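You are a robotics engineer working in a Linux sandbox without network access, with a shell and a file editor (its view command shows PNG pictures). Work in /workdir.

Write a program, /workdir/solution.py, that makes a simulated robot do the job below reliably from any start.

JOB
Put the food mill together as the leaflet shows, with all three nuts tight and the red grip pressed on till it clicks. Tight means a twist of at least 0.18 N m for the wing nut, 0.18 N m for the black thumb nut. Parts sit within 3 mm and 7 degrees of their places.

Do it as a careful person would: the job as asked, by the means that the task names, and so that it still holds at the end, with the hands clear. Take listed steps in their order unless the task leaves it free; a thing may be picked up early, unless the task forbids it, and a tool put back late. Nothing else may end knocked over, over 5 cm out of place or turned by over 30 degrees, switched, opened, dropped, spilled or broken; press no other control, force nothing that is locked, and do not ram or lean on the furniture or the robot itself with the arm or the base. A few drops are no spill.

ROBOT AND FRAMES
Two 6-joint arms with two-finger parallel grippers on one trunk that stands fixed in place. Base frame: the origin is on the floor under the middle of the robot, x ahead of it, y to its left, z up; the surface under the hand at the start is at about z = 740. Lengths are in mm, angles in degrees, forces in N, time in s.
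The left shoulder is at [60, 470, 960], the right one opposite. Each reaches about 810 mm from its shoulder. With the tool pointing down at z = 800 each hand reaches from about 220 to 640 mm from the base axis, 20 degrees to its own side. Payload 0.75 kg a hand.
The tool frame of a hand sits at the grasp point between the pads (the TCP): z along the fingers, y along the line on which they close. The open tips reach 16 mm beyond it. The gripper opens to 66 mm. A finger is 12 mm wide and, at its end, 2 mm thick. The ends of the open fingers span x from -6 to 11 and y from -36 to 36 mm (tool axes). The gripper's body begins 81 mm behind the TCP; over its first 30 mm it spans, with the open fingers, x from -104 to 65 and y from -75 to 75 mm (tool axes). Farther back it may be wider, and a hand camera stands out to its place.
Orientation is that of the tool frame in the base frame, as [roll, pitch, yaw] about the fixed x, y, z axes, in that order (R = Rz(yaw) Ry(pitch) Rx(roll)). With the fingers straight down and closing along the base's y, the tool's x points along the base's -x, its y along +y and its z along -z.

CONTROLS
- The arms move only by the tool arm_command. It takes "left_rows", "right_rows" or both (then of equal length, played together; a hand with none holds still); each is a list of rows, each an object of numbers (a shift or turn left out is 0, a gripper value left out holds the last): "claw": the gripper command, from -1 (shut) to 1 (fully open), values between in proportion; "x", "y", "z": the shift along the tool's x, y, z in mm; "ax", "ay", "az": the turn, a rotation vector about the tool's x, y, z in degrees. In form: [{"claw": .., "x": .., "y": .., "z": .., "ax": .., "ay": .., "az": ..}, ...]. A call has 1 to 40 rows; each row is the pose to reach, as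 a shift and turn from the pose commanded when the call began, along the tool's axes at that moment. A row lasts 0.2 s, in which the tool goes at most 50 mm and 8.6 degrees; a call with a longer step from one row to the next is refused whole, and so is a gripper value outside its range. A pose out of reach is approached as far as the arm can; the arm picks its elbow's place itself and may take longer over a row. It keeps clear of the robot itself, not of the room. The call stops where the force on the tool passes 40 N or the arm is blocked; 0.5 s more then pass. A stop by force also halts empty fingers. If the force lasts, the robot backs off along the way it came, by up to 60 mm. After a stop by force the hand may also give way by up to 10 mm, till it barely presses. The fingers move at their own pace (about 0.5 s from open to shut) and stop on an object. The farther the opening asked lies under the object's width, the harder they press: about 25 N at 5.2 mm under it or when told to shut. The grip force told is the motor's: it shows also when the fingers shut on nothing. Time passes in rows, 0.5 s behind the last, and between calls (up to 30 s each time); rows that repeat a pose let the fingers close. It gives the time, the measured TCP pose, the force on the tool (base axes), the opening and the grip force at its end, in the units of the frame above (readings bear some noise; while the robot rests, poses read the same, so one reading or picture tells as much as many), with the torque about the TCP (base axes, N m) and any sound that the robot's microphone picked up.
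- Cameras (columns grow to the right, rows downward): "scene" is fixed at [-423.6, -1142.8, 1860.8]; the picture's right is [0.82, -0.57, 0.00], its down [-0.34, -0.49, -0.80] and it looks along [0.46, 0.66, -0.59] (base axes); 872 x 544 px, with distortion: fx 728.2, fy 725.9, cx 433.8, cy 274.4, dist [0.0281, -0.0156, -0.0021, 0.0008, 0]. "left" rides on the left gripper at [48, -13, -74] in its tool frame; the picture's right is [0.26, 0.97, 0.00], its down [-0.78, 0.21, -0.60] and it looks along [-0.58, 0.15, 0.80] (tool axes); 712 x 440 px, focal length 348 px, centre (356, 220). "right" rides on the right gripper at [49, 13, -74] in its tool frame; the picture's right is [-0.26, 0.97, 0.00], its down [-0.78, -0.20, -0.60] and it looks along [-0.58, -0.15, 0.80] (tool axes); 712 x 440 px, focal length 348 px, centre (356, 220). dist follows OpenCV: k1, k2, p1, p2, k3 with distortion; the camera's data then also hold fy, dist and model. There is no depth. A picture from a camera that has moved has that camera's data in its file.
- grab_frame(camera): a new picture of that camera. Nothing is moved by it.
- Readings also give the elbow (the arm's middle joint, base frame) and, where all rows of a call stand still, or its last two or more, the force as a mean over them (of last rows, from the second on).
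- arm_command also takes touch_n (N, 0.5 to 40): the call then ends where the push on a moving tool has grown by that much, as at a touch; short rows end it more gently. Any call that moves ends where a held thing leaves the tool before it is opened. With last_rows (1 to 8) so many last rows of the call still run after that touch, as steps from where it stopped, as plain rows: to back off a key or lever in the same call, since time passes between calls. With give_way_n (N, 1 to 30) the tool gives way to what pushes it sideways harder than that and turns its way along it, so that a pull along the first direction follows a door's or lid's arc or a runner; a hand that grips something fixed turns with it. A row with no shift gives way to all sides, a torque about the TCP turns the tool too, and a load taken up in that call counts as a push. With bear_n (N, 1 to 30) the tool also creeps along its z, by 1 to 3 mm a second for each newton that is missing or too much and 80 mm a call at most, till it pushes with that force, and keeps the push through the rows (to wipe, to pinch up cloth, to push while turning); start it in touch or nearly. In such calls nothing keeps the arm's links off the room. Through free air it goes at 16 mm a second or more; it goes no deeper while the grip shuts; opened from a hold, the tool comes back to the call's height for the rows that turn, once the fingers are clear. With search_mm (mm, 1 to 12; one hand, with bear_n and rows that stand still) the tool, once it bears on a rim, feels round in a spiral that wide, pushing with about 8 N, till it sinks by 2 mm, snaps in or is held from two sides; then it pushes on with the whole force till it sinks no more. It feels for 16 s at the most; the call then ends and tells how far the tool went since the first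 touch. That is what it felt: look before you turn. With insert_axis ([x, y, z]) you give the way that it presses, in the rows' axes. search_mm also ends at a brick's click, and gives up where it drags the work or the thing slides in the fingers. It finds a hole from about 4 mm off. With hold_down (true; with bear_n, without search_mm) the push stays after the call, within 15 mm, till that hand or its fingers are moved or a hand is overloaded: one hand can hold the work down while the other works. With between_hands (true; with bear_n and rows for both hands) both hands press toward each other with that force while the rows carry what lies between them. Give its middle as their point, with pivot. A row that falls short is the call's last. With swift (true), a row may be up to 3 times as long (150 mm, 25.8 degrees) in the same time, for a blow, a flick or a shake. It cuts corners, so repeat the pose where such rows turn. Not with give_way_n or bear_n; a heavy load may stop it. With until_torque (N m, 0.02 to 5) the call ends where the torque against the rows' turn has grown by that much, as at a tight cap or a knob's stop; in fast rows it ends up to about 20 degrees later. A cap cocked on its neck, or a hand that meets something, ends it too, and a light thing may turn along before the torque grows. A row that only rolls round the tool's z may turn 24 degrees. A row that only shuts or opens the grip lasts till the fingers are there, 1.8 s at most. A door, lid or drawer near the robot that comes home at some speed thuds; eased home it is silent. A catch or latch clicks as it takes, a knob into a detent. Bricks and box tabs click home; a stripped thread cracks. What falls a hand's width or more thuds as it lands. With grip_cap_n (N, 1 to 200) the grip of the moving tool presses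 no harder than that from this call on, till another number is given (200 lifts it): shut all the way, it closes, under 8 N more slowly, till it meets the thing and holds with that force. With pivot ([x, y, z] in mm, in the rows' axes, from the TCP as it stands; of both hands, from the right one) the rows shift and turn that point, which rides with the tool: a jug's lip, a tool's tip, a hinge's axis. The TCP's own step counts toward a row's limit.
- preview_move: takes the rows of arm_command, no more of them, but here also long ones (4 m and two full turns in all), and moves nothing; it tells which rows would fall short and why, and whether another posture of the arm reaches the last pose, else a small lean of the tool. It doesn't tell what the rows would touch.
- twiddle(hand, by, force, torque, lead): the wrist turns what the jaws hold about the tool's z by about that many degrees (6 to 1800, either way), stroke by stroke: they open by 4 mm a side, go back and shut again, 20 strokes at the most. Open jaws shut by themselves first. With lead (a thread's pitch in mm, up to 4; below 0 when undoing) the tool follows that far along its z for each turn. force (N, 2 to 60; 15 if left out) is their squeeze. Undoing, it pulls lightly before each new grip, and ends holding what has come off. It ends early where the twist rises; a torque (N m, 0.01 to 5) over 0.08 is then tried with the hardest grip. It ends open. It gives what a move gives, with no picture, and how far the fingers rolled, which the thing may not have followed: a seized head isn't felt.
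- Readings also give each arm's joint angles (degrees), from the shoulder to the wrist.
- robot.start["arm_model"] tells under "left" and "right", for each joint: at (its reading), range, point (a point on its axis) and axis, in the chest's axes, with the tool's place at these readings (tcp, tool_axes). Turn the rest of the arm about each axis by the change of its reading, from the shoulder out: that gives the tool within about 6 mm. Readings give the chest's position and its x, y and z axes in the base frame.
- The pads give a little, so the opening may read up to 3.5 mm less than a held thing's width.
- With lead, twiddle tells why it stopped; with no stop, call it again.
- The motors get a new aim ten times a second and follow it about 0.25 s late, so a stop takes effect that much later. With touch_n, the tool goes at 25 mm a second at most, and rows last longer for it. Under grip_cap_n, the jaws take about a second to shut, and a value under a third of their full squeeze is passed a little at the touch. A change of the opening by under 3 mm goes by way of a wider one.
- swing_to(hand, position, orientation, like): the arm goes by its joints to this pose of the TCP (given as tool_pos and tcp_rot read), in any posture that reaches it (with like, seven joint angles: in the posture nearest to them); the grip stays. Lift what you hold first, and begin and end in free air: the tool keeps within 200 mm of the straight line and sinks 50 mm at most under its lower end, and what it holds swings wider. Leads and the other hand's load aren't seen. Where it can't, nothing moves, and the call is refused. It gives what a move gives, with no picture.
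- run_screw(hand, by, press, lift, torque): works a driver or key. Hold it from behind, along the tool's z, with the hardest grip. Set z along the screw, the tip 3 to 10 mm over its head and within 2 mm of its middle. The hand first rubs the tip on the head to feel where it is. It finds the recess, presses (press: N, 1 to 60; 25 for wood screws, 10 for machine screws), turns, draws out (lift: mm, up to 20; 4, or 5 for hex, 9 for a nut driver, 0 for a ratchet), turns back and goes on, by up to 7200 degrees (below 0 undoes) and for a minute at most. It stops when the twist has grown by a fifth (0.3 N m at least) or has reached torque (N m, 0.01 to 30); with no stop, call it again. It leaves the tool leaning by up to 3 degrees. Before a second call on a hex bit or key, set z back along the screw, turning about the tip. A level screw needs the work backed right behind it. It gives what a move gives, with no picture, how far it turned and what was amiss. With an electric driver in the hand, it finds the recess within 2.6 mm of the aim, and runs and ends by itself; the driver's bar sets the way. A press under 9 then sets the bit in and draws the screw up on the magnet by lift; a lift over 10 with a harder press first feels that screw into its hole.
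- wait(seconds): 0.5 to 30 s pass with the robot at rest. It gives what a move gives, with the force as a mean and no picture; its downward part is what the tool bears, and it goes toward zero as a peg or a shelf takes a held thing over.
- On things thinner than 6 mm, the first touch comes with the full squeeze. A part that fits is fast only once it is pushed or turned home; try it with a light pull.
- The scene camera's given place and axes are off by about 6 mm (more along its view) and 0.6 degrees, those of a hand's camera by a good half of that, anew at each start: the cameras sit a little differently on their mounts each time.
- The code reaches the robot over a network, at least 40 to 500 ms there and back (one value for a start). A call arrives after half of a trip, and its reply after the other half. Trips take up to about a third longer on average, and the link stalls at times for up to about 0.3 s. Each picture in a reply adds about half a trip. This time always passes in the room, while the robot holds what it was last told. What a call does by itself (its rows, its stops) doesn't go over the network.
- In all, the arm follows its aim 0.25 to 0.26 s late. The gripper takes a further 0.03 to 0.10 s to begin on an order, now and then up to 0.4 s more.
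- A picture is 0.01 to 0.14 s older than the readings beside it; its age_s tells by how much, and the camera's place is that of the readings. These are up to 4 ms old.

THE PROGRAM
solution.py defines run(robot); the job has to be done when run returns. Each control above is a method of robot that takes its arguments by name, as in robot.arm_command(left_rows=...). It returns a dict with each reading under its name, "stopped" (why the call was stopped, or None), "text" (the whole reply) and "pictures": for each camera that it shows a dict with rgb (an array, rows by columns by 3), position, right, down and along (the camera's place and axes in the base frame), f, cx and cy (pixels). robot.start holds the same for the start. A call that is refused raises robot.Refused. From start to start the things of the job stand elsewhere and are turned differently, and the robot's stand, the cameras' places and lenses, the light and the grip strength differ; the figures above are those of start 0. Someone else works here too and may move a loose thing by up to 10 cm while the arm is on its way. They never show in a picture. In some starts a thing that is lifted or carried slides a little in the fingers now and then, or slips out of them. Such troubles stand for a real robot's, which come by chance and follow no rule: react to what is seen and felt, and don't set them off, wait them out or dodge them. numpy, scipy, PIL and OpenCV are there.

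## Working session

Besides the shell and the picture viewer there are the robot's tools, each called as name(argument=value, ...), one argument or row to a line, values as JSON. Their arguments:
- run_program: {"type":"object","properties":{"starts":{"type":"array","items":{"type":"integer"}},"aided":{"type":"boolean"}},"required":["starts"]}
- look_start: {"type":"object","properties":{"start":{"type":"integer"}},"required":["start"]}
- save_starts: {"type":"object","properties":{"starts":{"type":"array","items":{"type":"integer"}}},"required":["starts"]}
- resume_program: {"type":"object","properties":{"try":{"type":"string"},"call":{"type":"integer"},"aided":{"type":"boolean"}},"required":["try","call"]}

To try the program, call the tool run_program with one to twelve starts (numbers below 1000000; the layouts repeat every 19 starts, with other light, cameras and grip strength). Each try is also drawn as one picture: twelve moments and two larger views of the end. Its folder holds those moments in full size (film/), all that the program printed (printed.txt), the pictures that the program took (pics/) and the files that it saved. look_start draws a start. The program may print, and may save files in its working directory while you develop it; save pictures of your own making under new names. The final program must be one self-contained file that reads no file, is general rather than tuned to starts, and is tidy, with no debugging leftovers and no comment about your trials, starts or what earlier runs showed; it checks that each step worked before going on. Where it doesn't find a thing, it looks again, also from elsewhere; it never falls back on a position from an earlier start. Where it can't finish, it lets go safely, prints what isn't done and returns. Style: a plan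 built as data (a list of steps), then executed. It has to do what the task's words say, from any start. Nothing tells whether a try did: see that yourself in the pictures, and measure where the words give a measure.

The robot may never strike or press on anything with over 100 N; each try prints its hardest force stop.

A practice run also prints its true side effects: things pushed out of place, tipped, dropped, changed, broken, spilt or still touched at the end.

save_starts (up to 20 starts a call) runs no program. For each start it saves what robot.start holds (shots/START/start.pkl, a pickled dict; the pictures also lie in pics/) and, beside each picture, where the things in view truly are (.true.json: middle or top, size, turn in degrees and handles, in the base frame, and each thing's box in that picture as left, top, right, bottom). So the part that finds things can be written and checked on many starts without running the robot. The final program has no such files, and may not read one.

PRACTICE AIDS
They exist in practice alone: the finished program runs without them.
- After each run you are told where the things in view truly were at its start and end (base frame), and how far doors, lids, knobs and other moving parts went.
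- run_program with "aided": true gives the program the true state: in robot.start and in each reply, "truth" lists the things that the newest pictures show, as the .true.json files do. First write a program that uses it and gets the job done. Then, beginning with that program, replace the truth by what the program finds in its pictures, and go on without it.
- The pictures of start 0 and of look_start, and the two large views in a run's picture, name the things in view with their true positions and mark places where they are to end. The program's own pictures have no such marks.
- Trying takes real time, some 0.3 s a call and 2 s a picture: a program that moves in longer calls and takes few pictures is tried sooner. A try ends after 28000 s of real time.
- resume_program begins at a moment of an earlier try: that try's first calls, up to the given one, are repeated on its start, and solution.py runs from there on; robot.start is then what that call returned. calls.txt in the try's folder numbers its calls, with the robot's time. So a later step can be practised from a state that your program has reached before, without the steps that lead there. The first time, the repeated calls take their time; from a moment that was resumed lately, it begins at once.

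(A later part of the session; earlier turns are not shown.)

```bash
cd /workdir; cat src/e_survey.py src/f_parts.py
```

```text
# ---------------------------------------------------------------- calibration

@dataclass(eq=False)
class Thing:
    name: str
    kind: str
    pose: np.ndarray = None       # in the base frame; None while it is not found or is in a hand
    last_seen: np.ndarray = None
    fitted: bool = False          # whether it has its place in the mill

    @property
    def shape(self):
        return SHAPES[self.kind]

    @property
    def middle(self):
        return apply(self.pose, self.shape.middle)


VIEW_DOUBT = spread(0.3, 0.07)
STANDING_DOUBT = spread((100, 100, 0.1), (0.03, 0.03, 30))


def stood(pose):
    return frame((*pose[:2, 3], TABLE_Z)) @ turn(Z, heading(pose[:3, 0]))


def scenery(things, but=()):
    return [(thing.shape, thing.pose) for thing in things if thing.pose is not None and thing not in but]


def fit_mount(arm, views):
    """Shifts the camera on its mount till the fingers' contour lies round what is dark in all these views."""
    bright = np.percentile([view.rgb.max(2) for view in views], 80, axis=0).astype(np.uint8)
    dark = cv2.threshold(bright, 0, 1, cv2.THRESH_BINARY_INV | cv2.THRESH_OTSU)[1]
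    for patch in cv2.findContours(dark, cv2.RETR_EXTERNAL, cv2.CHAIN_APPROX_SIMPLE)[0]:
        cv2.fillConvexPoly(dark, cv2.convexHull(patch), 1)
    outside = cv2.distanceTransform(1 - dark, cv2.DIST_L2, 5) - cv2.distanceTransform(dark, cv2.DIST_L2, 5)
    view = views[0]
    contour = np.vstack([view.outline(*finger, past_fingers=False).points for finger in fingers(view.tool, view.opening)])

    def misses(step):
        return np.r_[sampled(outside, view.project(contour - view.tool[:3, :3] @ step)[None])[0], step / 5]

    arm.errors[18:21] += least_squares(misses, np.zeros(3), lambda step: np.transpose(
        [misses(step + axis / 2) - misses(step - axis / 2) for axis in np.eye(3)]), loss="soft_l1").x
    for view in views:
        view.place()


def calibrate(arms, views, things, reaches, by_colour=False):
    """Fits the arms' errors and the poses of things that stand on the table to all views at once.

    Returns how well each thing was matched.
    """
    doubts = [ARM_DOUBT] * len(arms) + [STANDING_DOUBT] * len(things) + [VIEW_DOUBT] * len(views)
    ends = np.cumsum([len(doubt) for doubt in doubts])
    slots = {owner: slice(end - len(doubt), end) for owner, doubt, end in zip([*arms, *things, *views], doubts, ends)}
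    weights = np.concatenate(doubts) ** -2.0
    for reach in reaches:
        offsets = ([arm.errors for arm in arms] + [difference(thing.pose, stood(thing.pose)) for thing in things]
                   + [view.slack for view in views])
        normal, pull = np.diag(weights), -weights * np.concatenate(offsets)
        tallies = {thing: np.zeros(2) for thing in things}
        for view in views:
            hand, tool = fingers(view.tool, view.opening), view.tool[:3, 3]
            targets = [(None, *finger, [other]) for finger, other in zip(hand, hand[::-1])]
            targets += [(thing, thing.shape, thing.pose, scenery(things, but=[thing])) for thing in things]
            for thing, shape, pose, cover in targets:
                outline, middle = view.outline(shape, pose, cover, past_fingers=thing is not None), apply(pose, shape.middle)
                rows = np.zeros((6, len(weights)))
                rows[:, slots[view.arm]][:, -6:] = -lever(middle - view.eye) @ np.kron(np.eye(2), view.tool[:3, :3])
                if thing is None:
                    matrix, vector, _ = view.measure(outline, middle, min(reach, 3))
                else:
                    matrix, vector, counts = view.measure(outline, middle, reach, by_colour)
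                    tallies[thing] += counts
                    rows[:, slots[thing]] = lever(middle - pose[:3, 3])
                    rows[:, slots[view]] = -lever(middle - tool)
                    rows[:, slots[view.arm]] -= lever(middle - tool) @ view.arm.tool_slopes(view.joints)
                blur = np.linalg.inv(np.eye(6) + matrix * np.r_[[0.12] * 3, [0.15 / shape.radius] * 3] ** 2)
                normal += rows.T @ blur @ matrix @ rows
                pull += rows.T @ blur @ vector
        change = np.linalg.solve(normal, pull)
        for arm in arms:
            arm.errors = arm.errors + change[slots[arm]]
        for thing in things:
            thing.pose = nudged(thing.pose, change[slots[thing]])
        for view in views:
            view.slack = view.slack + change[slots[view]]
            view.place()
    return [share(tally) for tally in tallies.values()]


# ---------------------------------------------------------------- finding things

CELL = 4.0
CELLS = np.stack(np.meshgrid(np.arange(180, 900, CELL), np.arange(-660, 660, CELL), indexing="ij"), -1)


def over_cells(z):
    return np.dstack([CELLS, np.broadcast_to(z, CELLS.shape[:2])])


def at_cells(values, points):
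    index = np.rint((points[..., :2] - CELLS[0, 0]) / CELL).astype(int).clip(0, np.array(values.shape) - 1)
    return values[index[..., 0], index[..., 1]]


def distance_from(marked):
    return CELL * cv2.distanceTransform(np.uint8(~marked), cv2.DIST_L2, 5)


def painted(bodies, values):
    """Over the CELLS: the value of the last of these convex bodies that stands over each."""
    image = np.zeros(CELLS.shape[:2], np.float32)
    for corners, value in zip(bodies, values):
        cv2.fillConvexPoly(image, cv2.convexHull(np.int32(np.rint((corners[:, 1::-1] - CELLS[0, 0, ::-1]) / CELL))), value)
    return image


def footprint(things):
    return painted([apply(pose, shape.corners) for shape, pose in things], [1] * len(things)) > 0


def heights(things):
    solids = sorted((apply(pose, solid.corners) for shape, pose in things for solid in shape.solids), key=lambda c: c[:, 2].max())
    return painted(solids, [corners[:, 2].max() for corners in solids]).clip(TABLE_Z)


def guess_board(views, side):
    """The place on this side where a board covers most blue and least wood."""
    cells = over_cells(TABLE_Z + BOARD_TOP)
    votes = sum(sampled(np.float32(view.grounds[1] - 0.5 * view.grounds[0]), view.project(cells)) * view.shows(cells) for view in views)
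    offsets, found = np.mgrid[-50:51, -50:51].transpose(1, 2, 0) * CELL, []
    for yaw in range(0, 180, 6):
        inside = (abs(offsets @ turn(Z, yaw)[:2, :2]) < (105, 155)).all(-1)
        scores = cv2.filter2D(votes, -1, np.float32(inside), borderType=cv2.BORDER_CONSTANT) * (CELLS[..., 1] * side > 0)
        found.append((scores.max(), yaw, *CELLS.reshape(-1, 2)[scores.argmax()]))
    _, yaw, x, y = max(found)
    return frame((x, y, TABLE_Z)) @ turn(Z, yaw)


RIM = Shape(lines=[closed(ring(radius, RIM_Z, 64)) for radius in (93.3, 98)], masses=[lathe((20, 50), (20, 60))], spacing=5)
ON_TABLE = spread((20, 20, 0.7), (0.15, 0.15, 10))


def showing(views, point, count, others=()):
    """The views that show what lies round this point, the nearest first."""
    around = point + grid(15, 15)
    views = [view for view in views if (view.shows(around) & ~hidden(around, view.eye, others)).mean() > 0.7]
    return sorted(views, key=lambda view: np.linalg.norm(view.eye - point))[:count]


def find_hopper(views, near, half):
    """The rim gives its place, the red handle its rough heading, and the fittings round the rim the fine one."""
    pose, = scan(views, RIM, [frame((*near, TABLE_Z))], grid(half, 5), 5, 1)
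    pose = align(views, RIM, pose, ON_TABLE, 4).pose
    handle = np.linspace((125, 0, 108), (165, 0, 108), 5)
    handles = np.array([apply(pose @ turn(Z, yaw), handle) for yaw in range(0, 360, 2)])
    red = sum((sampled(np.float32(view.red), view.project(handles)) * view.shows(handles)).sum(1) for view in views)
    return fit_hopper(views, pose @ turn(Z, 2 * np.convolve(np.tile(red, 3), np.ones(5), "same")[180:360].argmax()), 4)


def fit_hopper(views, pose, within, others=()):
    shape, doubt = SHAPES["hopper"], spread((3 * within, 3 * within, 0.7), (0.2, 0.2, 1.5))
    first = align(views, shape, stood(pose), doubt, within, others)
    turned, = scan(views, FITTINGS, [first.pose @ turn(Z, yaw) for yaw in np.arange(-8, 8.1, 0.8)], np.zeros((1, 3)), 1.5, 1, others)
    second = align(views, shape, stood(turned), doubt, 1.2, others)
    return second if second.share > first.share + 0.004 else first


def find_leaflet(views, others):
    poses = [frame((700, 0, TABLE_Z)) @ turn(Z, yaw) for yaw in range(-15, 16, 3)]
    shifts = grid(300, 8)
    found = scan(views, SHAPES["leaflet"], poses, shifts[abs(shifts[:, 0]) < 150], 8, 3, others)
    return max((align(views, SHAPES["leaflet"], pose, ON_TABLE, 8, others) for pose in found), key=lambda fit: fit.share * fit.length)


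def ground(points, boards):
    """The height of the table, or of a board, under each point."""
    on_board = sum((abs(apply(inverse(pose), points)[..., :2]) < (105, 155)).all(-1) for _, pose in boards)
    return TABLE_Z + BOARD_TOP * (on_board > 0)


def clutter(views, boards, others):
    """Over the CELLS: how well the views agree that something lies there, and whether any shows it."""
    cells = over_cells(ground(over_cells(TABLE_Z), boards) + 5)
    odds, total = np.zeros((2, *CELLS.shape[:2]))
    for view in views:
        (brightness, warmth, _), on_board = cv2.split(view.colours()), view.silhouette(boards)
        odd = view.red.copy()
        for area, bare, way in zip((~on_board, on_board), view.grounds, (-1, 1)):
            if (area & bare).sum() > 300:
                odd |= area & ((way * (warmth - np.median(warmth[area & bare])) > 0.27)
                               | (brightness < np.median(brightness[area & bare]) - 0.8))
        edge = grown(on_board, 3) & ~grown(on_board, -5)
        seen = 1 - (grown(view.silhouette(others), 3) | edge & ~grown(grown(odd, -2), 2))
        weight = view.shows(cells) * 1e7 / np.linalg.norm(cells - view.eye, axis=-1) ** 3
        odds += weight * sampled(np.float32(grown(odd, 1) * seen), view.project(cells))
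        total += weight * sampled(np.float32(seen), view.project(cells))
    return odds / (total + 0.05), total > 0.1


def table_top(bare, leaflet):
    """The CELLS of the table, but for those under and behind the leaflet."""
    rows, columns = (np.flatnonzero(bare.sum(axis) * CELL > 150) for axis in (1, 0))
    top = np.zeros(bare.shape, bool)
    top[rows[0] + 1:rows[-1], columns[0] + 2:columns[-1] - 1] = True
    local = apply(inverse(leaflet), over_cells(TABLE_Z))
    return top & ((local[..., 0] < -4) | (abs(local[..., 1]) > 235))


# ---------------------------------------------------------------- the parts

Hold = namedtuple("Hold", "height width yaw step")
Kind = namedtuple("Kind", "period colour footprint tips_up rests holds")

# period: the turn about its axis after which a part looks the same (0: any).  footprint: in mm2.
# tips_up: from how far over it falls back upright.  rests: the ways it can lie, as (tilt, spin about its axis).
# holds: where on its axis the fingers take it, how wide it is there, and from which sides (yaw, then every step).
KINDS = {
    "disc": Kind(0, "steel", 7800, 12, [(0, 0)], [Hold(11, 13.8, 0, 15)]),
    "paddle": Kind(360, "steel", 6000, 24, [(0, 0)] + [(115, spin) for spin in range(0, 360, 60)],
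                   [Hold(62, 11.6, 0, 15), Hold(73, 11.6, 0, 15)]),
    "bar": Kind(180, "steel", 5400, 24, [(0, 0)], [Hold(3.9, 22.2, 0, 180)]),
    "crank": Kind(360, "steel", 1600, 24, [(0, 0), (90, 0), (90, 180), (172, 90)],
                  [Hold(7, 19.8, 0, 180), Hold(12.5, 19.8, 90, 180)]),
    "grip": Kind(0, "red", 550, 12, [(0, 0), (80, 0), (180, 0)], [Hold(27, 27, 0, 15)]),
    "sleeve": Kind(0, "black", 480, 12, [(0, 0), (90, 0)], [Hold(31, 21.6, 0, 15), Hold(21, 21.6, 0, 15)]),
    "thumb nut": Kind(0, "black", 600, 36, [(0, 0), (92, 0), (180, 0)], [Hold(7.5, 25.5, 0, 15)]),
    "wing nut": Kind(180, "steel", 220, 36, [(0, 0), (121, 0), (90, 25), (90, -25), (45, 90), (180, 0)],
                     [Hold(4.5, 13.8, 0, 180), Hold(10, 31.4, 90, 180), Hold(7, 13.8, 0, 180), Hold(13, 31.4, 90, 180)]),
}
LYING = spread((20, 20, 2), (6, 6, 20))
FOUND = 0.42


def laid(shape, pose, place, boards):
    """The pose with the shape's middle over that place, let down on what lies under it."""
    pose = frame(np.r_[place[:2] - apply(pose, shape.middle)[:2], 0]) @ pose
    points = apply(pose, shape.cloud)
    return shift(z=(ground(points, boards) - points[:, 2]).max()) @ pose


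def lies(kind, place, boards):
    """The poses in which a part may lie at that place: at rest, or leaning off the edge of a board."""
    shape, period, rests = SHAPES[kind], KINDS[kind].period, KINDS[kind].rests
    step = int(np.clip(250 / shape.radius, 3, 15))
    poses = [turn(Z, yaw) @ turn(X, slant) @ turn(Z, spin) for slant, spin in rests
             for yaw in range(0, 360 if slant % 180 else max(period, 1), max(step, 10) if slant else step)]
    for _, board in boards:
        local = apply(inverse(board), [*place[:2], TABLE_Z])[:2]
        beyond = abs(local) - (105, 155)
        for way in np.flatnonzero((abs(beyond) < 0.7 * shape.radius + 5) & (beyond.max() < shape.radius)):
            edge = np.cross(Z, board[:3, way] * np.sign(local[way]))
            poses += [turn(edge, lean) @ turn(Z, yaw) for lean in (11, 22, 34, 46) if lean * shape.radius < 1700
                      for yaw in range(0, max(period, 1), max(step, 10))]
    return [laid(shape, pose, place, boards) for pose in poses]


def has_colour(views, kind, pose):
    red, dark = [], []
    for view in views:
        inside = view.silhouette([(SHAPES[kind], pose)]) & ~view.masked
        red.append(view.red[inside])
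        dark.append(view.rgb[inside].max(1) < 0.45 * np.percentile(view.rgb[::8, ::8].max(2), 75))
    red, dark = (np.concatenate([[False], *values]).mean() for values in (red, dark))
    return {"red": red > 0.5, "black": dark > 0.5, "steel": red < 0.3 and dark < 0.6}[KINDS[kind].colour]


def likeliest(fits):
    """The best fit; where there is little between them, one that stands upright."""
    return max(fits, key=lambda fit: fit.share + 0.05 * (tilt(fit.pose) < 6))


def fit_part(views, kind, cells, boards, others):
    """The best fit of a part whose middle lies over one of these cells; None if it has the wrong colour."""
    shape, place = SHAPES[kind], np.r_[cells.mean(0), TABLE_Z + 10]
    views = showing(views, place, 4, others)
    if len(views) < 2:
        return None
    step = CELL if shape.radius > 30 else CELL / 2
    places = np.unique(np.round((cells[:, None] + grid(CELL, step)[:, :2]).reshape(-1, 2) / step), axis=0) * step
    places = places[np.linalg.norm(places - place[:2], axis=1) < max(30, np.ptp(cells, axis=0).max() / 2 - 0.3 * shape.radius)]
    found = scan(views[:3], shape, lies(kind, place, boards), np.c_[places - place[:2], 0 * places[:, 0]], step, None, others)
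    by_tilt = {round(tilt(pose)): pose for pose in found[::-1]}
    found = [pose for pose in found if by_tilt[round(tilt(pose))] is pose]
    found = found[:1] + [laid(shape, pose, apply(pose, shape.middle), boards) for pose in found[:3] + [by_tilt[0]]]
    fit = likeliest([align(views, shape, pose, LYING, step, others) for pose in found])
    return fit if has_colour(views, kind, fit.pose) else None


def patches(marked, smallest):
    count, labels = cv2.connectedComponents(np.uint8(marked))
    return [CELLS[labels == label] for label in range(1, count) if (labels == label).sum() * CELL ** 2 >= smallest]


def find_part(views, kind, marked, boards, others):
    """The best fit of a part among the marked CELLS, or None."""
    area, best = KINDS[kind].footprint, None
    for cells in sorted(patches(marked, 0.3 * area), key=lambda cells: abs(np.log(len(cells) * CELL ** 2 / area))):
        fit = fit_part(views, kind, cells, boards, others)
        if fit and fit.share > (best.share if best else FOUND):
            best = fit
        if best and best.share > 0.6:
            break
    return best
```

```bash
cd /workdir; cat src/g_bench.py
```

```text
# ---------------------------------------------------------------- moving about and looking

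# x, y, z, yaw and pitch of the left hand; the right one mirrors them.
HIGH_VIEWS = [(290, 380, 1060, -5, -5), (420, 340, 1050, -20, -5), (520, 420, 1020, -5, 5), (440, 440, 1030, -95, 0),
              (430, 230, 1030, -85, 0), (430, 130, 1010, -35, 15), (300, 220, 1010, -105, -5), (520, 250, 1000, -175, -8)]
LOW_VIEWS = [(330, 300, 935, 65, 20), (570, 290, 935, -30, 20), (300, 110, 935, -70, 10), (450, 470, 935, -130, 20)]
PARTS = {"disc": "disc", "paddle": "paddle", "bar": "bar", "crank": "crank", "grip": "grip", "sleeve": "sleeve",
         "thumb nut": "thumb nut", "first wing nut": "wing nut", "second wing nut": "wing nut"}
CLEAR = 15.0


def steady(path):
    return allowed(np.array(path[-1])) and abs(np.diff(path, axis=0)).max(initial=0) < 0.4


class Bench:
    """The two arms, and what is known of the things on the table."""

    def __init__(self, robot):
        self.link = Link(robot)
        self.arms = [Arm(self.link, name) for name in SIDES]
        kinds = {"left board": "board", "right board": "board", "peg": "peg", "leaflet": "leaflet", "hopper": "hopper", **PARTS}
        self.things = {name: Thing(name, kind) for name, kind in kinds.items()}
        self.hopper, self.top = self.things["hopper"], None
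        self.random, self.failures = np.random.default_rng(0), 0

    def other(self, arm):
        return self.arms[arm is self.arms[0]]

    def nearest(self, point):
        return min(self.arms, key=lambda arm: np.linalg.norm(point - shoulder(arm.side)))

    def scenery(self, *but):
        return scenery(self.things.values(), but)

    def boards(self):
        return scenery(thing for thing in self.things.values() if thing.kind == "board")

    def uprights(self, *but):
        return scenery((thing for thing in self.things.values() if thing.kind != "board"), but)

    def mill(self):
        return [self.hopper] + [thing for thing in self.things.values() if thing.fitted]

    def loose(self):
        return [self.things[name] for name in PARTS if not self.things[name].fitted]

    def obstacles(self, *but):
        return [(ROOM, np.eye(4))] + self.scenery(*but)

    def whim(self, count):
        """Small random costs, so that after a failure things are tried another way."""
        return self.random.uniform(0, min(self.failures, 3), count)

    def route(self, arm, goal, opening):
        """Joint paths that lead up, across and down to the goal, no higher than is needed."""
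        ends, other = (arm.tool(), goal), self.other(arm)
        fixed = self.obstacles() + other.bulk(other.tool())
        openings = arm.opening, opening, opening
        margins = [clearance(arm.bulk(pose, width), fixed, CLEAR + 2) - 2 for pose, width in zip(ends, openings)]
        margins.insert(1, CLEAR)
        levels = [pose[2, 3] for pose in ends]
        outwards = [[Z] + [-pose[:3, 2]] * int(10 < tilt(pose @ DOWN) < 65) for pose in ends]
        for ways in product(*outwards):
            for level in sorted([max(levels), *min(levels) + np.arange(0, 300, 20)]):
                over = [pose if level <= pose[2, 3] else arm.drawn_in(frame(way * (level - pose[2, 3]) / way[2]) @ pose)
                        for pose, way in zip(ends, ways)]
                first, last = arm.line(ends[0], over[0]), arm.line(over[1], goal)
                count = int(abs(last[0] - first[-1]) @ (550, 550, 450, 200, 200, 100) / 20) + 2
                legs = first, list(np.linspace(first[-1], arm.joints_for(over[1]), count)), last
                if all(map(steady, legs)) and all(clearance(arm.bulk(arm.tool_at(joints), openings[k]), fixed, margins[k]) >= margins[k]
                                                  for k in (1, 2, 0) for joints in legs[k][::-1]):
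                    return legs
        raise Trouble(f"the {arm.name} hand has no free way")

    def travel(self, arm, goal, opening=None):
        if arm.adrift:
            arm.anchor()
        up, across, down = self.route(arm, goal, arm.opening if opening is None else opening)
        if len(up) > 1:
            arm.follow(up, 22)
        arm.follow(across, 25 if arm.load else 36, opening)
        if len(down) > 1:
            arm.follow(down, 18)

    def park(self, arm):
        place = frame((270, 480 * arm.side, 1080)) @ DOWN
        if np.linalg.norm(difference(arm.tool(), place) / spread(40, 15)) > 1:
            self.travel(arm, place)
            arm.anchor()

    def go(self, arm, goal, opening=None):
        """Takes a hand to the goal, once the other one is out of the way."""
        self.park(self.other(arm))
        self.travel(arm, goal, opening)

    def survey(self, arm, stations):
        views = []
        for x, y, z, yaw, pitch in stations:
            tool = frame(np.r_[x, y * arm.side, z] + 8 * self.whim(3)) @ pointing(yaw * arm.side, pitch)
            if allowed(arm.joints_for(tool)) and clearance(hand(tool, FULL_OPENING), self.obstacles(), 20) >= 20:
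                self.go(arm, tool, FULL_OPENING)
                views.append(arm.look())
        return views

    def views_of(self, point, radius, *but):
        """Close views from two sides of what lies within radius of the point."""
        arm = self.nearest(point)
        arm = self.other(arm) if arm.load else arm
        azimuth, fixed, views = heading(point - shoulder(arm.side)), self.obstacles(), []
        cover = self.uprights(*but)
        for side in (-1, 1) if arm.side * arm.joints()[5] > 0 else (1, -1):
            choices = np.array(list(product(range(20, 160, 20), range(0, 60, 12), 55 + 0.7 * radius + np.array([0, 30, 70, 130]))))
            tools = np.array([frame(point) @ pointing(azimuth, pitch) @ turn(Z, side * roll) @ shift(x=0.4 * back - 18, z=-back)
                              for roll, pitch, back in choices])
            costs = arm.strain(tools) + abs(choices - (60, 0, 0)) @ (1 / 40, 1 / 30, 1 / 30) + self.whim(len(tools))
            around = point + grid(0.3 * radius, 0.3 * radius)
            for tool in tools[cheapest(costs, len(costs))]:
                if (clearance(hand(tool, FULL_OPENING), fixed, CLEAR + 3) >= CLEAR + 3
                        and hidden(around, (tool @ arm.mount())[:3, 3], cover).mean() < 0.3):
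                    self.go(arm, tool, FULL_OPENING)
                    views.append(arm.look())
                    break
        return views

    def find_loose(self, views):
        """Checks the loose parts that these views show, and finds those that are missing."""
        boards, standing = self.boards(), self.uprights(*self.loose())
        odds, seen = clutter(views, boards, standing)
        if self.top is None:
            self.top = table_top(seen & (odds < 0.3), self.things["leaflet"].pose)
        marked = cv2.morphologyEx(np.uint8((odds > 0.5) & self.top), cv2.MORPH_OPEN, np.ones((2, 2))) > 0
        for part in self.loose():
            near = showing(views, part.middle, 4, standing) if part.pose is not None else []
            if len(near) > 2:
                fit = align(near, part.shape, part.pose, LYING, 2, self.scenery(part))
                part.pose, part.last_seen = fit.pose if fit.share > 0.3 else None, part.middle
        for part in self.loose():
            if part.pose is None and all(arm.load is not part for arm in self.arms):
                fit = find_part(views, part.kind, marked & ~grown(footprint(scenery(self.loose())), 1), boards, self.uprights())
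                part.pose = fit and fit.pose

    def search(self, part):
        """Looks for a part that is not where it was: round its last place first, then all over the table."""
        first, views = self.arms[0], []
        if part.last_seen is not None:
            first = self.nearest(part.last_seen)
            self.find_loose(self.views_of(np.r_[part.last_seen[:2], TABLE_Z], 170, *self.things.values()))
        for arm in (first, self.other(first)):
            if part.pose is None and not arm.load:
                views += self.survey(arm, HIGH_VIEWS + LOW_VIEWS)
                self.refit_mill(showing(views, self.hopper.pose[:3, 3] + RIM_Z * Z, 4))
                self.find_loose(views)
        if part.pose is None:
            raise Trouble(f"the {part.name} is not to be seen")

    def locate(self, part):
        """Measures from close by how a loose part lies, after searching for it if need be."""
        for _ in range(3):
            if part.pose is None:
                self.search(part)
            views, others = self.views_of(part.middle, part.shape.radius, part), self.scenery(part)
            anew = fit_part(views, part.kind, (part.middle + grid(8, CELL))[:, :2], self.boards(), others)
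            fit = likeliest([align(views, part.shape, part.pose, LYING, 2.5, others)] + [anew] * (anew is not None))
            part.pose, part.last_seen = fit.pose if fit.share > FOUND else None, part.middle
            if part.pose is not None:
                return
        raise Trouble(f"the {part.name} is not where it seemed to be")

    def move_mill(self, pose):
        change = pose @ inverse(self.hopper.pose)
        for thing in self.mill():
            thing.pose = change @ thing.pose

    def fit_mill(self, views, start):
        """Fits the hopper, together with the bar once that lies on it, from this pose."""
        change, bar = start @ inverse(self.hopper.pose), self.things["bar"]
        riders = [(bar.shape, change @ bar.pose)] if bar.fitted else []
        others = [(thing.shape, change @ thing.pose) for thing in self.mill()[1:] if thing is not bar] + self.scenery(*self.mill())
        return align(views, self.hopper.shape, start, spread((3, 3, 1.2), (0.2, 0.2, 0.8)), 2, others, riders=riders)

    def track_mill(self, views):
        """Follows the mill by the few millimetres that one posture of an arm errs from the next; whether that worked."""
        pose, others = stood(self.hopper.pose), self.scenery(self.hopper)
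        starts = scan(views, self.hopper.shape, [pose], grid(6, 1.5), 1.5, 1, others)
        starts += [pose] + [pose @ spin @ shift(x=2.7) @ inverse(spin) for spin in spins(60)] * self.things["bar"].fitted
        fit = best_fit([self.fit_mill(views, start) for start in starts])
        if fit.share > FOUND and fit.length > 200:
            self.move_mill(fit.pose)
        return fit.share > FOUND or fit.length < 400

    def refit_mill(self, views):
        """Finds the mill again, which may have been pushed or turned, in views that show much of it."""
        pose, others = stood(self.hopper.pose), self.scenery(self.hopper)
        near, = scan(views, RIM, [pose], grid(24, 3), 3, 1)
        near = stood(align(views, RIM, near, ON_TABLE, 3).pose)
        starts = scan(views, FITTINGS, [near @ turn(Z, yaw) for yaw in np.arange(-20, 20, 0.8)], np.zeros((1, 3)), 1.5, 2, others)
        fits = [self.fit_mill(views, start) for start in [pose, near] + starts]
        fit = max(fits, key=lambda fit: fit.share - abs(difference(fit.pose, pose)[5]) / 20)
        if fit.share > FOUND:
            self.move_mill(fit.pose)
        return fit.share > FOUND

    def seek_mill(self):
        """Looks from high up for the mill, which is not where it was."""
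        centre = self.hopper.pose[:3, 3] + RIM_Z * Z
        views = self.views_of(centre, 260, *self.things.values())
        if views and not self.refit_mill(views):
            fit = find_hopper(views, centre[:2], 130)
            if fit.share < 0.3:
                raise Trouble("the hopper is not to be seen")
            self.move_mill(fit.pose)
            self.refit_mill(views)

    def look_at_mill(self, point, radius):
        """Views of what lies round this point of the mill, which is found anew in them."""
        local = apply(inverse(self.hopper.pose), point)
        views = self.views_of(point, radius, *self.mill()[1:], *self.loose())
        if not self.refit_mill(views):
            self.seek_mill()
            views = self.views_of(apply(self.hopper.pose, local), radius, *self.mill()[1:], *self.loose())
            self.track_mill(views)
        return views

    def refit_on_mill(self, views, part, turns=0):
        """Follows a fitted part that has a little play, or may have turned by up to `turns` degrees."""
        others, pose = self.scenery(part), part.pose
        doubt = spread((0.8, 0.8, 0.3), (0.2, 0.2, 3))
        fits = [align(views, part.shape, pose, doubt, 1.2, others)]
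        if turns and KINDS[part.kind].period:
            found = scan(views, part.shape, [pose @ turn(Z, yaw) for yaw in range(-turns, turns, 2)], grid(1, 1), 1.5, 3, others)
            fits += [align(views, part.shape, start, doubt, 1.2, others) for start in found]
        fit = best_fit(fits)
        if fit.share > 0.25:
            part.pose = flush(fit.pose, pose)
        return fit

    def check_grip(self, arm):
        """Measures how the load sits in the fingers, in which it may have slid. Gives the view past the load."""
        view, part = arm.look(), arm.load
        if arm.opening < arm.hold.width - 5:
            raise Slipped(f"the {part.name} is gone from the fingers")
        tool, axes, others = view.tool, view.tool[:3, :3], self.scenery()
        fit = align([view], part.shape, tool @ arm.taken, spread((0.7, 0.3, 0.7), (0.7, 1.5, 0.7)), 1.2, others, axes)
        for spun in ([0], range(-45, 46, 5))[:2 if KINDS[part.kind].period else 1]:
            poses = [tool @ turn(Y, pitch) @ arm.taken @ turn(Z, spin) for pitch in range(-24, 25, 3) for spin in spun]
            found = scan([view], part.shape, poses, grid(9, 1.5)[:, [0, 2, 1]] @ axes.T, 1.5, 3, others)
            slid = best_fit([align([view], part.shape, pose, spread((2, 0.3, 2), (1.5, 4, 1.5)), 1.5, others, axes) for pose in found])
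            if slid.share > max(fit.share + 0.08, 0.3):
                fit, arm.taken = slid, inverse(tool) @ slid.pose
            if fit.share > 0.5:
                break
        if fit.share > 0.25:
            arm.grip = inverse(tool) @ fit.pose
        view.cover([(part.shape, tool @ arm.grip)])
        return view


def flush(pose, seat):
    """The pose, set square on the plane of the seat."""
    local = inverse(seat) @ pose
    return seat @ shift(*local[:2, 3]) @ turn(Z, heading(local[:3, 0]))


def cheapest(costs, count):
    order = np.argsort(costs)[:count]
    return order[np.isfinite(costs[order])]
```

```bash
cd /workdir; cat src/h_plan.py
```

```text
# ---------------------------------------------------------------- choosing grasps and places

Grasp = namedtuple("Grasp", "cost hold pitch pose")
Choice = namedtuple("Choice", "cost index opening")
Way = namedtuple("Way", "cost arm hold start grasp opening target release")
APPROACH, LIFT, HOVER, TIPPED = 35.0, 15.0, 7.0, 40.0
SPOTS = np.array([frame((x, y, 0)) for x, y in product(range(275, 640, 25), range(-525, 526, 25))])


@cache
def grasps(kind):
    """The tool poses, in the part's frame, at which the fingers can shut on it."""
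    found, part = [], [(SHAPES[kind], np.eye(4))]
    for rank, hold in enumerate(KINDS[kind].holds):
        for pitch, beyond in product(range(-175, 176, 7), (8, 5, 3, 2, 1)):
            pose = shift(z=hold.height) @ turn(Z, hold.yaw) @ pointing(0, pitch) @ shift(x=-2.5, z=beyond - 16)
            if all(clearance(hand(turn(Z, spin) @ pose, hold.width + 4), part, 1) > 0.7 for spin in (0, 180)):
                found.append(Grasp(rank + min(abs(pitch) / 35, 1.5) ** 2 + 1.2 / beyond, hold, pitch, pose))
    return found


class Planner:
    """Works out how one part can be moved among the other things; with the mill at `mill`, if that is given."""

    def __init__(self, bench, part, mill=None):
        self.bench, self.part = bench, part
        self.grounds, self.others = [(ROOM, np.eye(4))] + bench.boards(), bench.uprights(part)
        if mill is not None:
            self.others = bench.uprights(part, *bench.mill()) + [(bench.hopper.shape, mill), (WHOLE_MILL, mill)]
        self.floors = cv2.erode(heights(bench.boards()), np.ones((3, 3)))
        self.tops = heights(bench.boards() + self.others)

    def costs(self, arm, tools, lift=LIFT):
        """What it roughly costs to have the tool at each of these poses, back along its axis, and higher by lift."""
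        costs, free = np.full(len(tools), np.inf), np.flatnonzero(tools[:, 2, 2] < 0.6)
        for points, under, margin in ((HAND_CORNERS, self.floors, 0.6), (PALM_POINTS, self.tops, 0)):
            points = carried(tools[free], points)
            free = free[(points[..., 2] > at_cells(under, points) + margin).all(1)]
        if len(free):
            tools = tools[free]
            poses = np.vstack([tools, tools @ shift(z=-APPROACH), shift(z=lift) @ tools])
            costs[free] = arm.strain(poses).reshape(3, -1).max(0) + 1 + tools[:, 2, 2]
        return costs

    def roomiest(self, tools, costs, width, lift=LIFT):
        """Of these tool poses, the cheapest at which the hand has room to open, shut and back off."""
        best = None
        for index, (extra, opening) in product(cheapest(costs, 12), ((0, width + 16), (0.8, width + 8))):
            tool, cost = tools[index], costs[index] + extra
            there = hand(tool, opening) + fingers(tool, width + 2)
            if best and best.cost <= cost or clearance(there, self.grounds, 1) < 0.6:
                continue
            gap = clearance(there, self.others, 6)
            for part in (0.5, 1):
                for pose in (tool @ shift(z=-part * APPROACH), shift(z=part * lift) @ tool):
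                    gap = clearance(hand(pose, opening), self.others, gap) if gap > 1.5 else gap
            if gap > 1.5 and not (best and best.cost < cost + (6 - gap) / 4):
                best = Choice(cost + (6 - gap) / 4, index, opening)
        return best

    def takes(self, pose):
        """For each arm and grasp that reach the part at that pose: the grasp from every side, and what each side costs."""
        part = self.part
        starts = [pose] + [pose @ shift(z=2 * part.shape.middle[2]) @ DOWN] * (part.kind in ("sleeve", "bar"))
        for arm, start, grasp in product(self.bench.arms, starts, grasps(part.kind)):
            sides = spins(grasp.hold.step) @ grasp.pose
            costs = grasp.cost + self.costs(arm, start @ sides) + self.bench.whim(len(sides))
            if np.isfinite(costs.min()):
                yield arm, start, grasp.hold, sides, costs

    def can_take(self):
        return any(self.roomiest(start @ sides, costs, hold.width) for _, start, hold, sides, costs in self.takes(self.part.pose))

    def carry(self, pose, targets, extras=0.0, lift=LIFT):
        """The best way to take the part from that pose and bring it to one of the targets with one hand, or None."""
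        best, rough = None, [(costs.min() + (self.costs(arm, targets @ sides[costs.argmin()], lift) + extras).min(),
                              arm, start, hold, sides, costs) for arm, start, hold, sides, costs in self.takes(pose)]
        for bound, arm, start, hold, sides, costs in sorted(rough, key=lambda entry: entry[0]):
            if bound > (best.cost - 0.5 if best else 60):
                break
            take = self.roomiest(start @ sides, costs, hold.width)
            if take:
                tools = targets @ sides[take.index]
                put = self.roomiest(tools, self.costs(arm, tools, lift) + extras, hold.width, lift)
                if put and not (best and best.cost < take.cost + put.cost):
                    best = Way(take.cost + put.cost, arm, hold, start, sides[take.index], take.opening,
                               targets[put.index], put.opening)
        return best

    def resting_places(self, rest, keep_off=False):
        """The poses in which the part may be set down in that attitude, and what each costs."""
        shape, on_board = self.part.shape, footprint(self.bench.boards())
        level = np.maximum(distance_from(on_board), distance_from(~on_board))
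        room = distance_from(~self.bench.top | keep_off | footprint(self.others))
        poses = (SPOTS[:, None] @ spins(30) @ grounded(shape, rest)).reshape(-1, 4, 4)
        poses[:, 2, 3] += at_cells(self.floors, poses[:, :3, 3])
        points = carried(poses, shape.cloud[::len(shape.cloud) // 60 + 1])
        free = at_cells(room, points).min(1)
        usable = (at_cells(level, points).min(1) > 10) & (free > 16)
        return poses[usable], (50 - free[usable]).clip(0) / 20

    def onward_costs(self, rest, poses, seats, lift):
        """Roughly what it would cost to bring the part from each of these poses, all in that attitude, to its seat."""
        best, lying = np.full(len(poses), 25.0), grounded(self.part.shape, rest)
        deepest = {(grasp.hold, grasp.pitch, spin): grasp for grasp in grasps(self.part.kind)[::-1]
                   for spin in range(0, 360, max(grasp.hold.step, 90))
                   if apply(lying @ turn(Z, spin) @ grasp.pose, HAND_CORNERS)[:, 2].min() > 0.7}
        for arm, ((_, _, spin), grasp) in product(self.bench.arms, deepest.items()):
            side = turn(Z, spin) @ grasp.pose
            end = self.costs(arm, seats @ side, lift).min()
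            if tilt(rest) > TIPPED:
                end = min(end, 9 if abs(grasp.pitch) < KINDS[self.part.kind].tips_up + 50 else 9 + abs(grasp.pitch) / 15)
            if np.isfinite(end):
                best = np.minimum(best, grasp.cost + end + self.costs(arm, poses @ side))
        return best

    def relay(self, seats=None, lift=LIFT, keep_off=False):
        """The best way to set the part down elsewhere: off the `keep_off` CELLS, or where it is easier to bring to its seat."""
        part, options = self.part, []
        for extra, rest in ways_to_rest(part):
            if any(option.cost < extra + 8 for option in options):
                break
            poses, costs = self.resting_places(rest, keep_off)
            if not len(poses) or self.carry(part.pose, poses[::7]) is None:
                continue
            settles = np.eye(4) if tilt(rest) < TIPPED else rest
            lying = poses @ inverse(grounded(part.shape, rest)) @ grounded(part.shape, settles)
            onward = 0 * costs if seats is None else self.onward_costs(settles, lying, seats, lift)
            costs = extra + costs + onward + np.linalg.norm(poses[:, :2, 3] - part.pose[:2, 3], axis=1) / 400
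            for _ in range(5):
                good = cheapest(costs + self.bench.random.uniform(0, 6, len(costs)), 500)
                way = self.carry(part.pose, poses[good], costs[good]) if len(good) else None
                if way is None:
                    break
                apart = np.linalg.norm(poses - way.target, axis=(1, 2))
                following = seats is None or self.carry(lying[apart.argmin()], seats, lift=lift)
                options.append(way if following else way._replace(cost=way.cost + 8))
                if following:
                    break
                costs[apart < 30] = np.inf
        return min(options, key=lambda option: option.cost, default=None)


def grounded(shape, rest):
    """The shape in that attitude, with its middle over the origin and its lowest point level with it."""
    return shift(*-apply(rest, shape.middle)[:2], -apply(rest, shape.corners)[:, 2].min()) @ rest


def ways_to_rest(part):
    """How a part may be set down, and at what cost: upright, so that it tips upright, or in another way."""
    yield 0, np.eye(4)
    for slant in range(12, KINDS[part.kind].tips_up + 1, 12):
        yield 1 + slant / 12, turn(X, slant)
    for slant, spin in KINDS[part.kind].rests[1:]:
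        if slant < tilt(part.pose if part.pose is not None else DOWN) + 15:
            yield 5, turn(X, slant) @ turn(Z, spin)


FEET = np.array([(85 * x, 85 * y, 0) for x in (-1, 1) for y in (-1, 1)])
HANDLE = np.linspace((100, 0, 0), (175, 0, 0), 4)


def slid(pose, steps):
    """The pose after each of these steps on the table (x, y and degrees)."""
    angles = np.radians(steps[..., 2]) + np.arctan2(pose[1, 0], pose[0, 0])
    poses = np.zeros((*angles.shape, 4, 4)) + stood(pose)
    poses[..., :2, 3] += steps[..., :2]
    poses[..., :2, :2] = np.moveaxis([[np.cos(angles), -np.sin(angles)], [np.sin(angles), np.cos(angles)]], (0, 1), (-2, -1))
    return poses


def upright_strain(arm, points):
    tools = np.zeros((len(points), 4, 4)) + pointing(-40 * arm.side)
    tools[:, :3, 3] = points
    return arm.strain(tools)


def slides(bench, steps):
    """The hopper's paths for these steps; whether its feet keep to bare table; and, by part, whether it is in the way."""
    paths, moving = slid(bench.hopper.pose, steps[:, None] * np.linspace(0, 1, 13)[:, None]), steps.any(1)
    feet, handles, blocked = carried(paths, FEET), carried(paths, HANDLE), {}
    room = at_cells(distance_from(~bench.top | footprint(bench.boards())), feet)
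    free = (room >= np.minimum(room[:, :1] - 2, 16)).all((1, 2)) & ((room[:, -1].min(1) >= 16) | ~moving)
    for part in bench.loose():
        if part.pose is not None:
            room = distance_from(footprint(scenery([part])))
            tall = apply(part.pose, part.shape.corners)[:, 2].max() > TABLE_Z + 70
            blocked[part] = moving & ((at_cells(room, feet).min((1, 2)) < 18)
                                      | (at_cells(room, paths[..., :3, 3]).min(1) < (125 if tall else 75))
                                      | tall & (at_cells(room, handles).min((1, 2)) < 24))
    return paths, free, blocked


def reach_cost(arm, points):
    """What it costs to lean the hand as far as it must to reach these points."""
    beyond = np.linalg.norm(points[:, :2] - shoulder(arm.side)[:2], axis=1) - 570
    return (beyond.clip(0, 170) / 115) ** 2


def plan_hopper(bench):
    """Where the hands can work on the hopper: the first stretch of the way there, the place, and the parts in the way."""
    steps = np.array(list(product(range(-220, 141, 10), range(-160, 161, 10), range(-90, 91, 10))), float)
    goals, moved = slid(bench.hopper.pose, steps), np.hypot(*steps[:, :2].T)
    costs = steps.any(1) * (2 + moved / 140 + abs(steps[:, 2]) / 70 + 0.5 * ((moved > 45) | (abs(steps[:, 2]) > 25)))
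    centres, *studs = carried(goals, np.array([(0, 0, 170), (0, STUD_Y, 165), (0, -STUD_Y, 165)])).swapaxes(0, 1)
    for points in (centres, *studs):
        costs += 1.5 * np.minimum(*(upright_strain(arm, points) for arm in bench.arms))
    for part in bench.loose():
        if part.pose is not None:
            arm = bench.nearest(part.middle)
            costs += 0.5 * sum(reach_cost(arm, points) for points in (studs if part.kind == "wing nut" else [centres]))
            costs += (200 - np.linalg.norm(centres[:, :2] - part.middle[:2], axis=1)).clip(0, 70) / 35
            if part.kind == "bar":
                costs += 0.5 * np.min([arm.strain(goals @ shift(z=160) @ pointing(yaw, pitch) @ shift(z=-14)) + (pitch / 35) ** 2
                                       for yaw in (90, -90) for pitch in range(0, 29, 7)], axis=0).clip(None, 12)
    order = cheapest(costs, 6000)
    paths, free, blocked = slides(bench, steps[order])
    moving = steps[order].any(1)
    costs = np.where(free, costs[order] + 2 * sum(blocked.values()) + moving * bench.whim(len(order)) / 2, np.inf)
    for best in cheapest(costs, 40):
        for path in (paths[best], paths[best, :9], paths[best, :6]) if moving[best] else [paths[best, :1]]:
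            if len(path) == 1 or plan_drag(bench, path):
                return path, paths[best, -1], [part for part in blocked if blocked[part][best]]
    raise Trouble("there is no place for the hopper within reach")


def plan_parking(bench, part):
    """A path for the hopper that leaves a hand room to take the part."""
    steps = np.array(list(product(range(-150, 151, 30), range(-120, 121, 30), range(-60, 61, 30))), float)
    paths, free, blocked = slides(bench, steps)
    apart = np.linalg.norm(paths[:, -1, :2, 3] - part.middle[:2], axis=1)
    costs = np.hypot(*steps[:, :2].T) / 80 + abs(steps[:, 2]) / 50 + (260 - apart).clip(0) / 25 + bench.whim(len(steps))
    for path in paths[cheapest(np.where(free & ~np.any(list(blocked.values()), axis=0), costs, np.inf), 40)]:
        if plan_drag(bench, path) and Planner(bench, part, path[-1]).can_take():
            return path
    raise Trouble(f"no hand can take the {part.name} as it lies")


def plan_drag(bench, path):
    """The arm, and its grasp on the rim, that slide the hopper along the path; or None."""
    options, mill = [], bench.mill()
    for arm, angle, flip in product(bench.arms, (30, 45, 60, 120, 135, 150, 180, 210, 225, 240, 300, 315, 330), (90, -90)):
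        grasp = turn(Z, angle) @ shift(x=91, z=105) @ turn(Y, 33) @ pointing(flip)
        tools = np.vstack([path[:1] @ grasp @ shift(z=-50), path @ grasp, path[-1:] @ grasp @ shift(z=-50)])
        options.append((arm.strain(tools).max() + bench.whim(1)[0], arm, grasp, tools))
    for cost, arm, grasp, tools in sorted(options, key=lambda option: option[0]):
        if (np.isfinite(cost) and steady([arm.joints_for(tool) for tool in tools])
                and all(clearance(hand(tool, 40), bench.obstacles(*mill), 10) >= 10 for tool in tools)
                and all(clearance(hand(tool, 40), scenery(mill, [bench.hopper]) + [(ROOM, np.eye(4))], 4) >= 4 for tool in tools[:2])):
            return arm, grasp
    return None


def plan_post(bench, arm, turning):
    """A pose of the shut hand in the way of the crank, clear of the other hand as it turns at `turning`."""
    choices = np.array(list(product(range(0, 360, 10), range(-60, 61, 15), (78, 70), (0, 180))))
    tools = np.array([stood(bench.hopper.pose) @ turn(Z, angle) @ shift(x=54, z=136) @ pointing(180 + skew, pitch)
                      @ turn(Z, flip) @ shift(x=-2.5, z=-16) for angle, skew, pitch, flip in choices])
    costs = (np.maximum(arm.strain(tools), arm.strain(shift(z=60) @ tools)) + (choices[:, 1] / 50) ** 2
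             + (78 - choices[:, 2]) / 10 + choices[:, 3] / 180 + bench.whim(len(tools)))
    for tool in tools[cheapest(costs, 400)]:
        if (clearance(hand(tool, 0), [(TURNING_HAND, turning)], 8) >= 8
                and all(clearance(hand(shift(z=z) @ tool, 0), bench.obstacles(), 6) >= 6 for z in (0, 20, 40))):
            return tool
    raise Trouble("no hand can hold the crank back")
```

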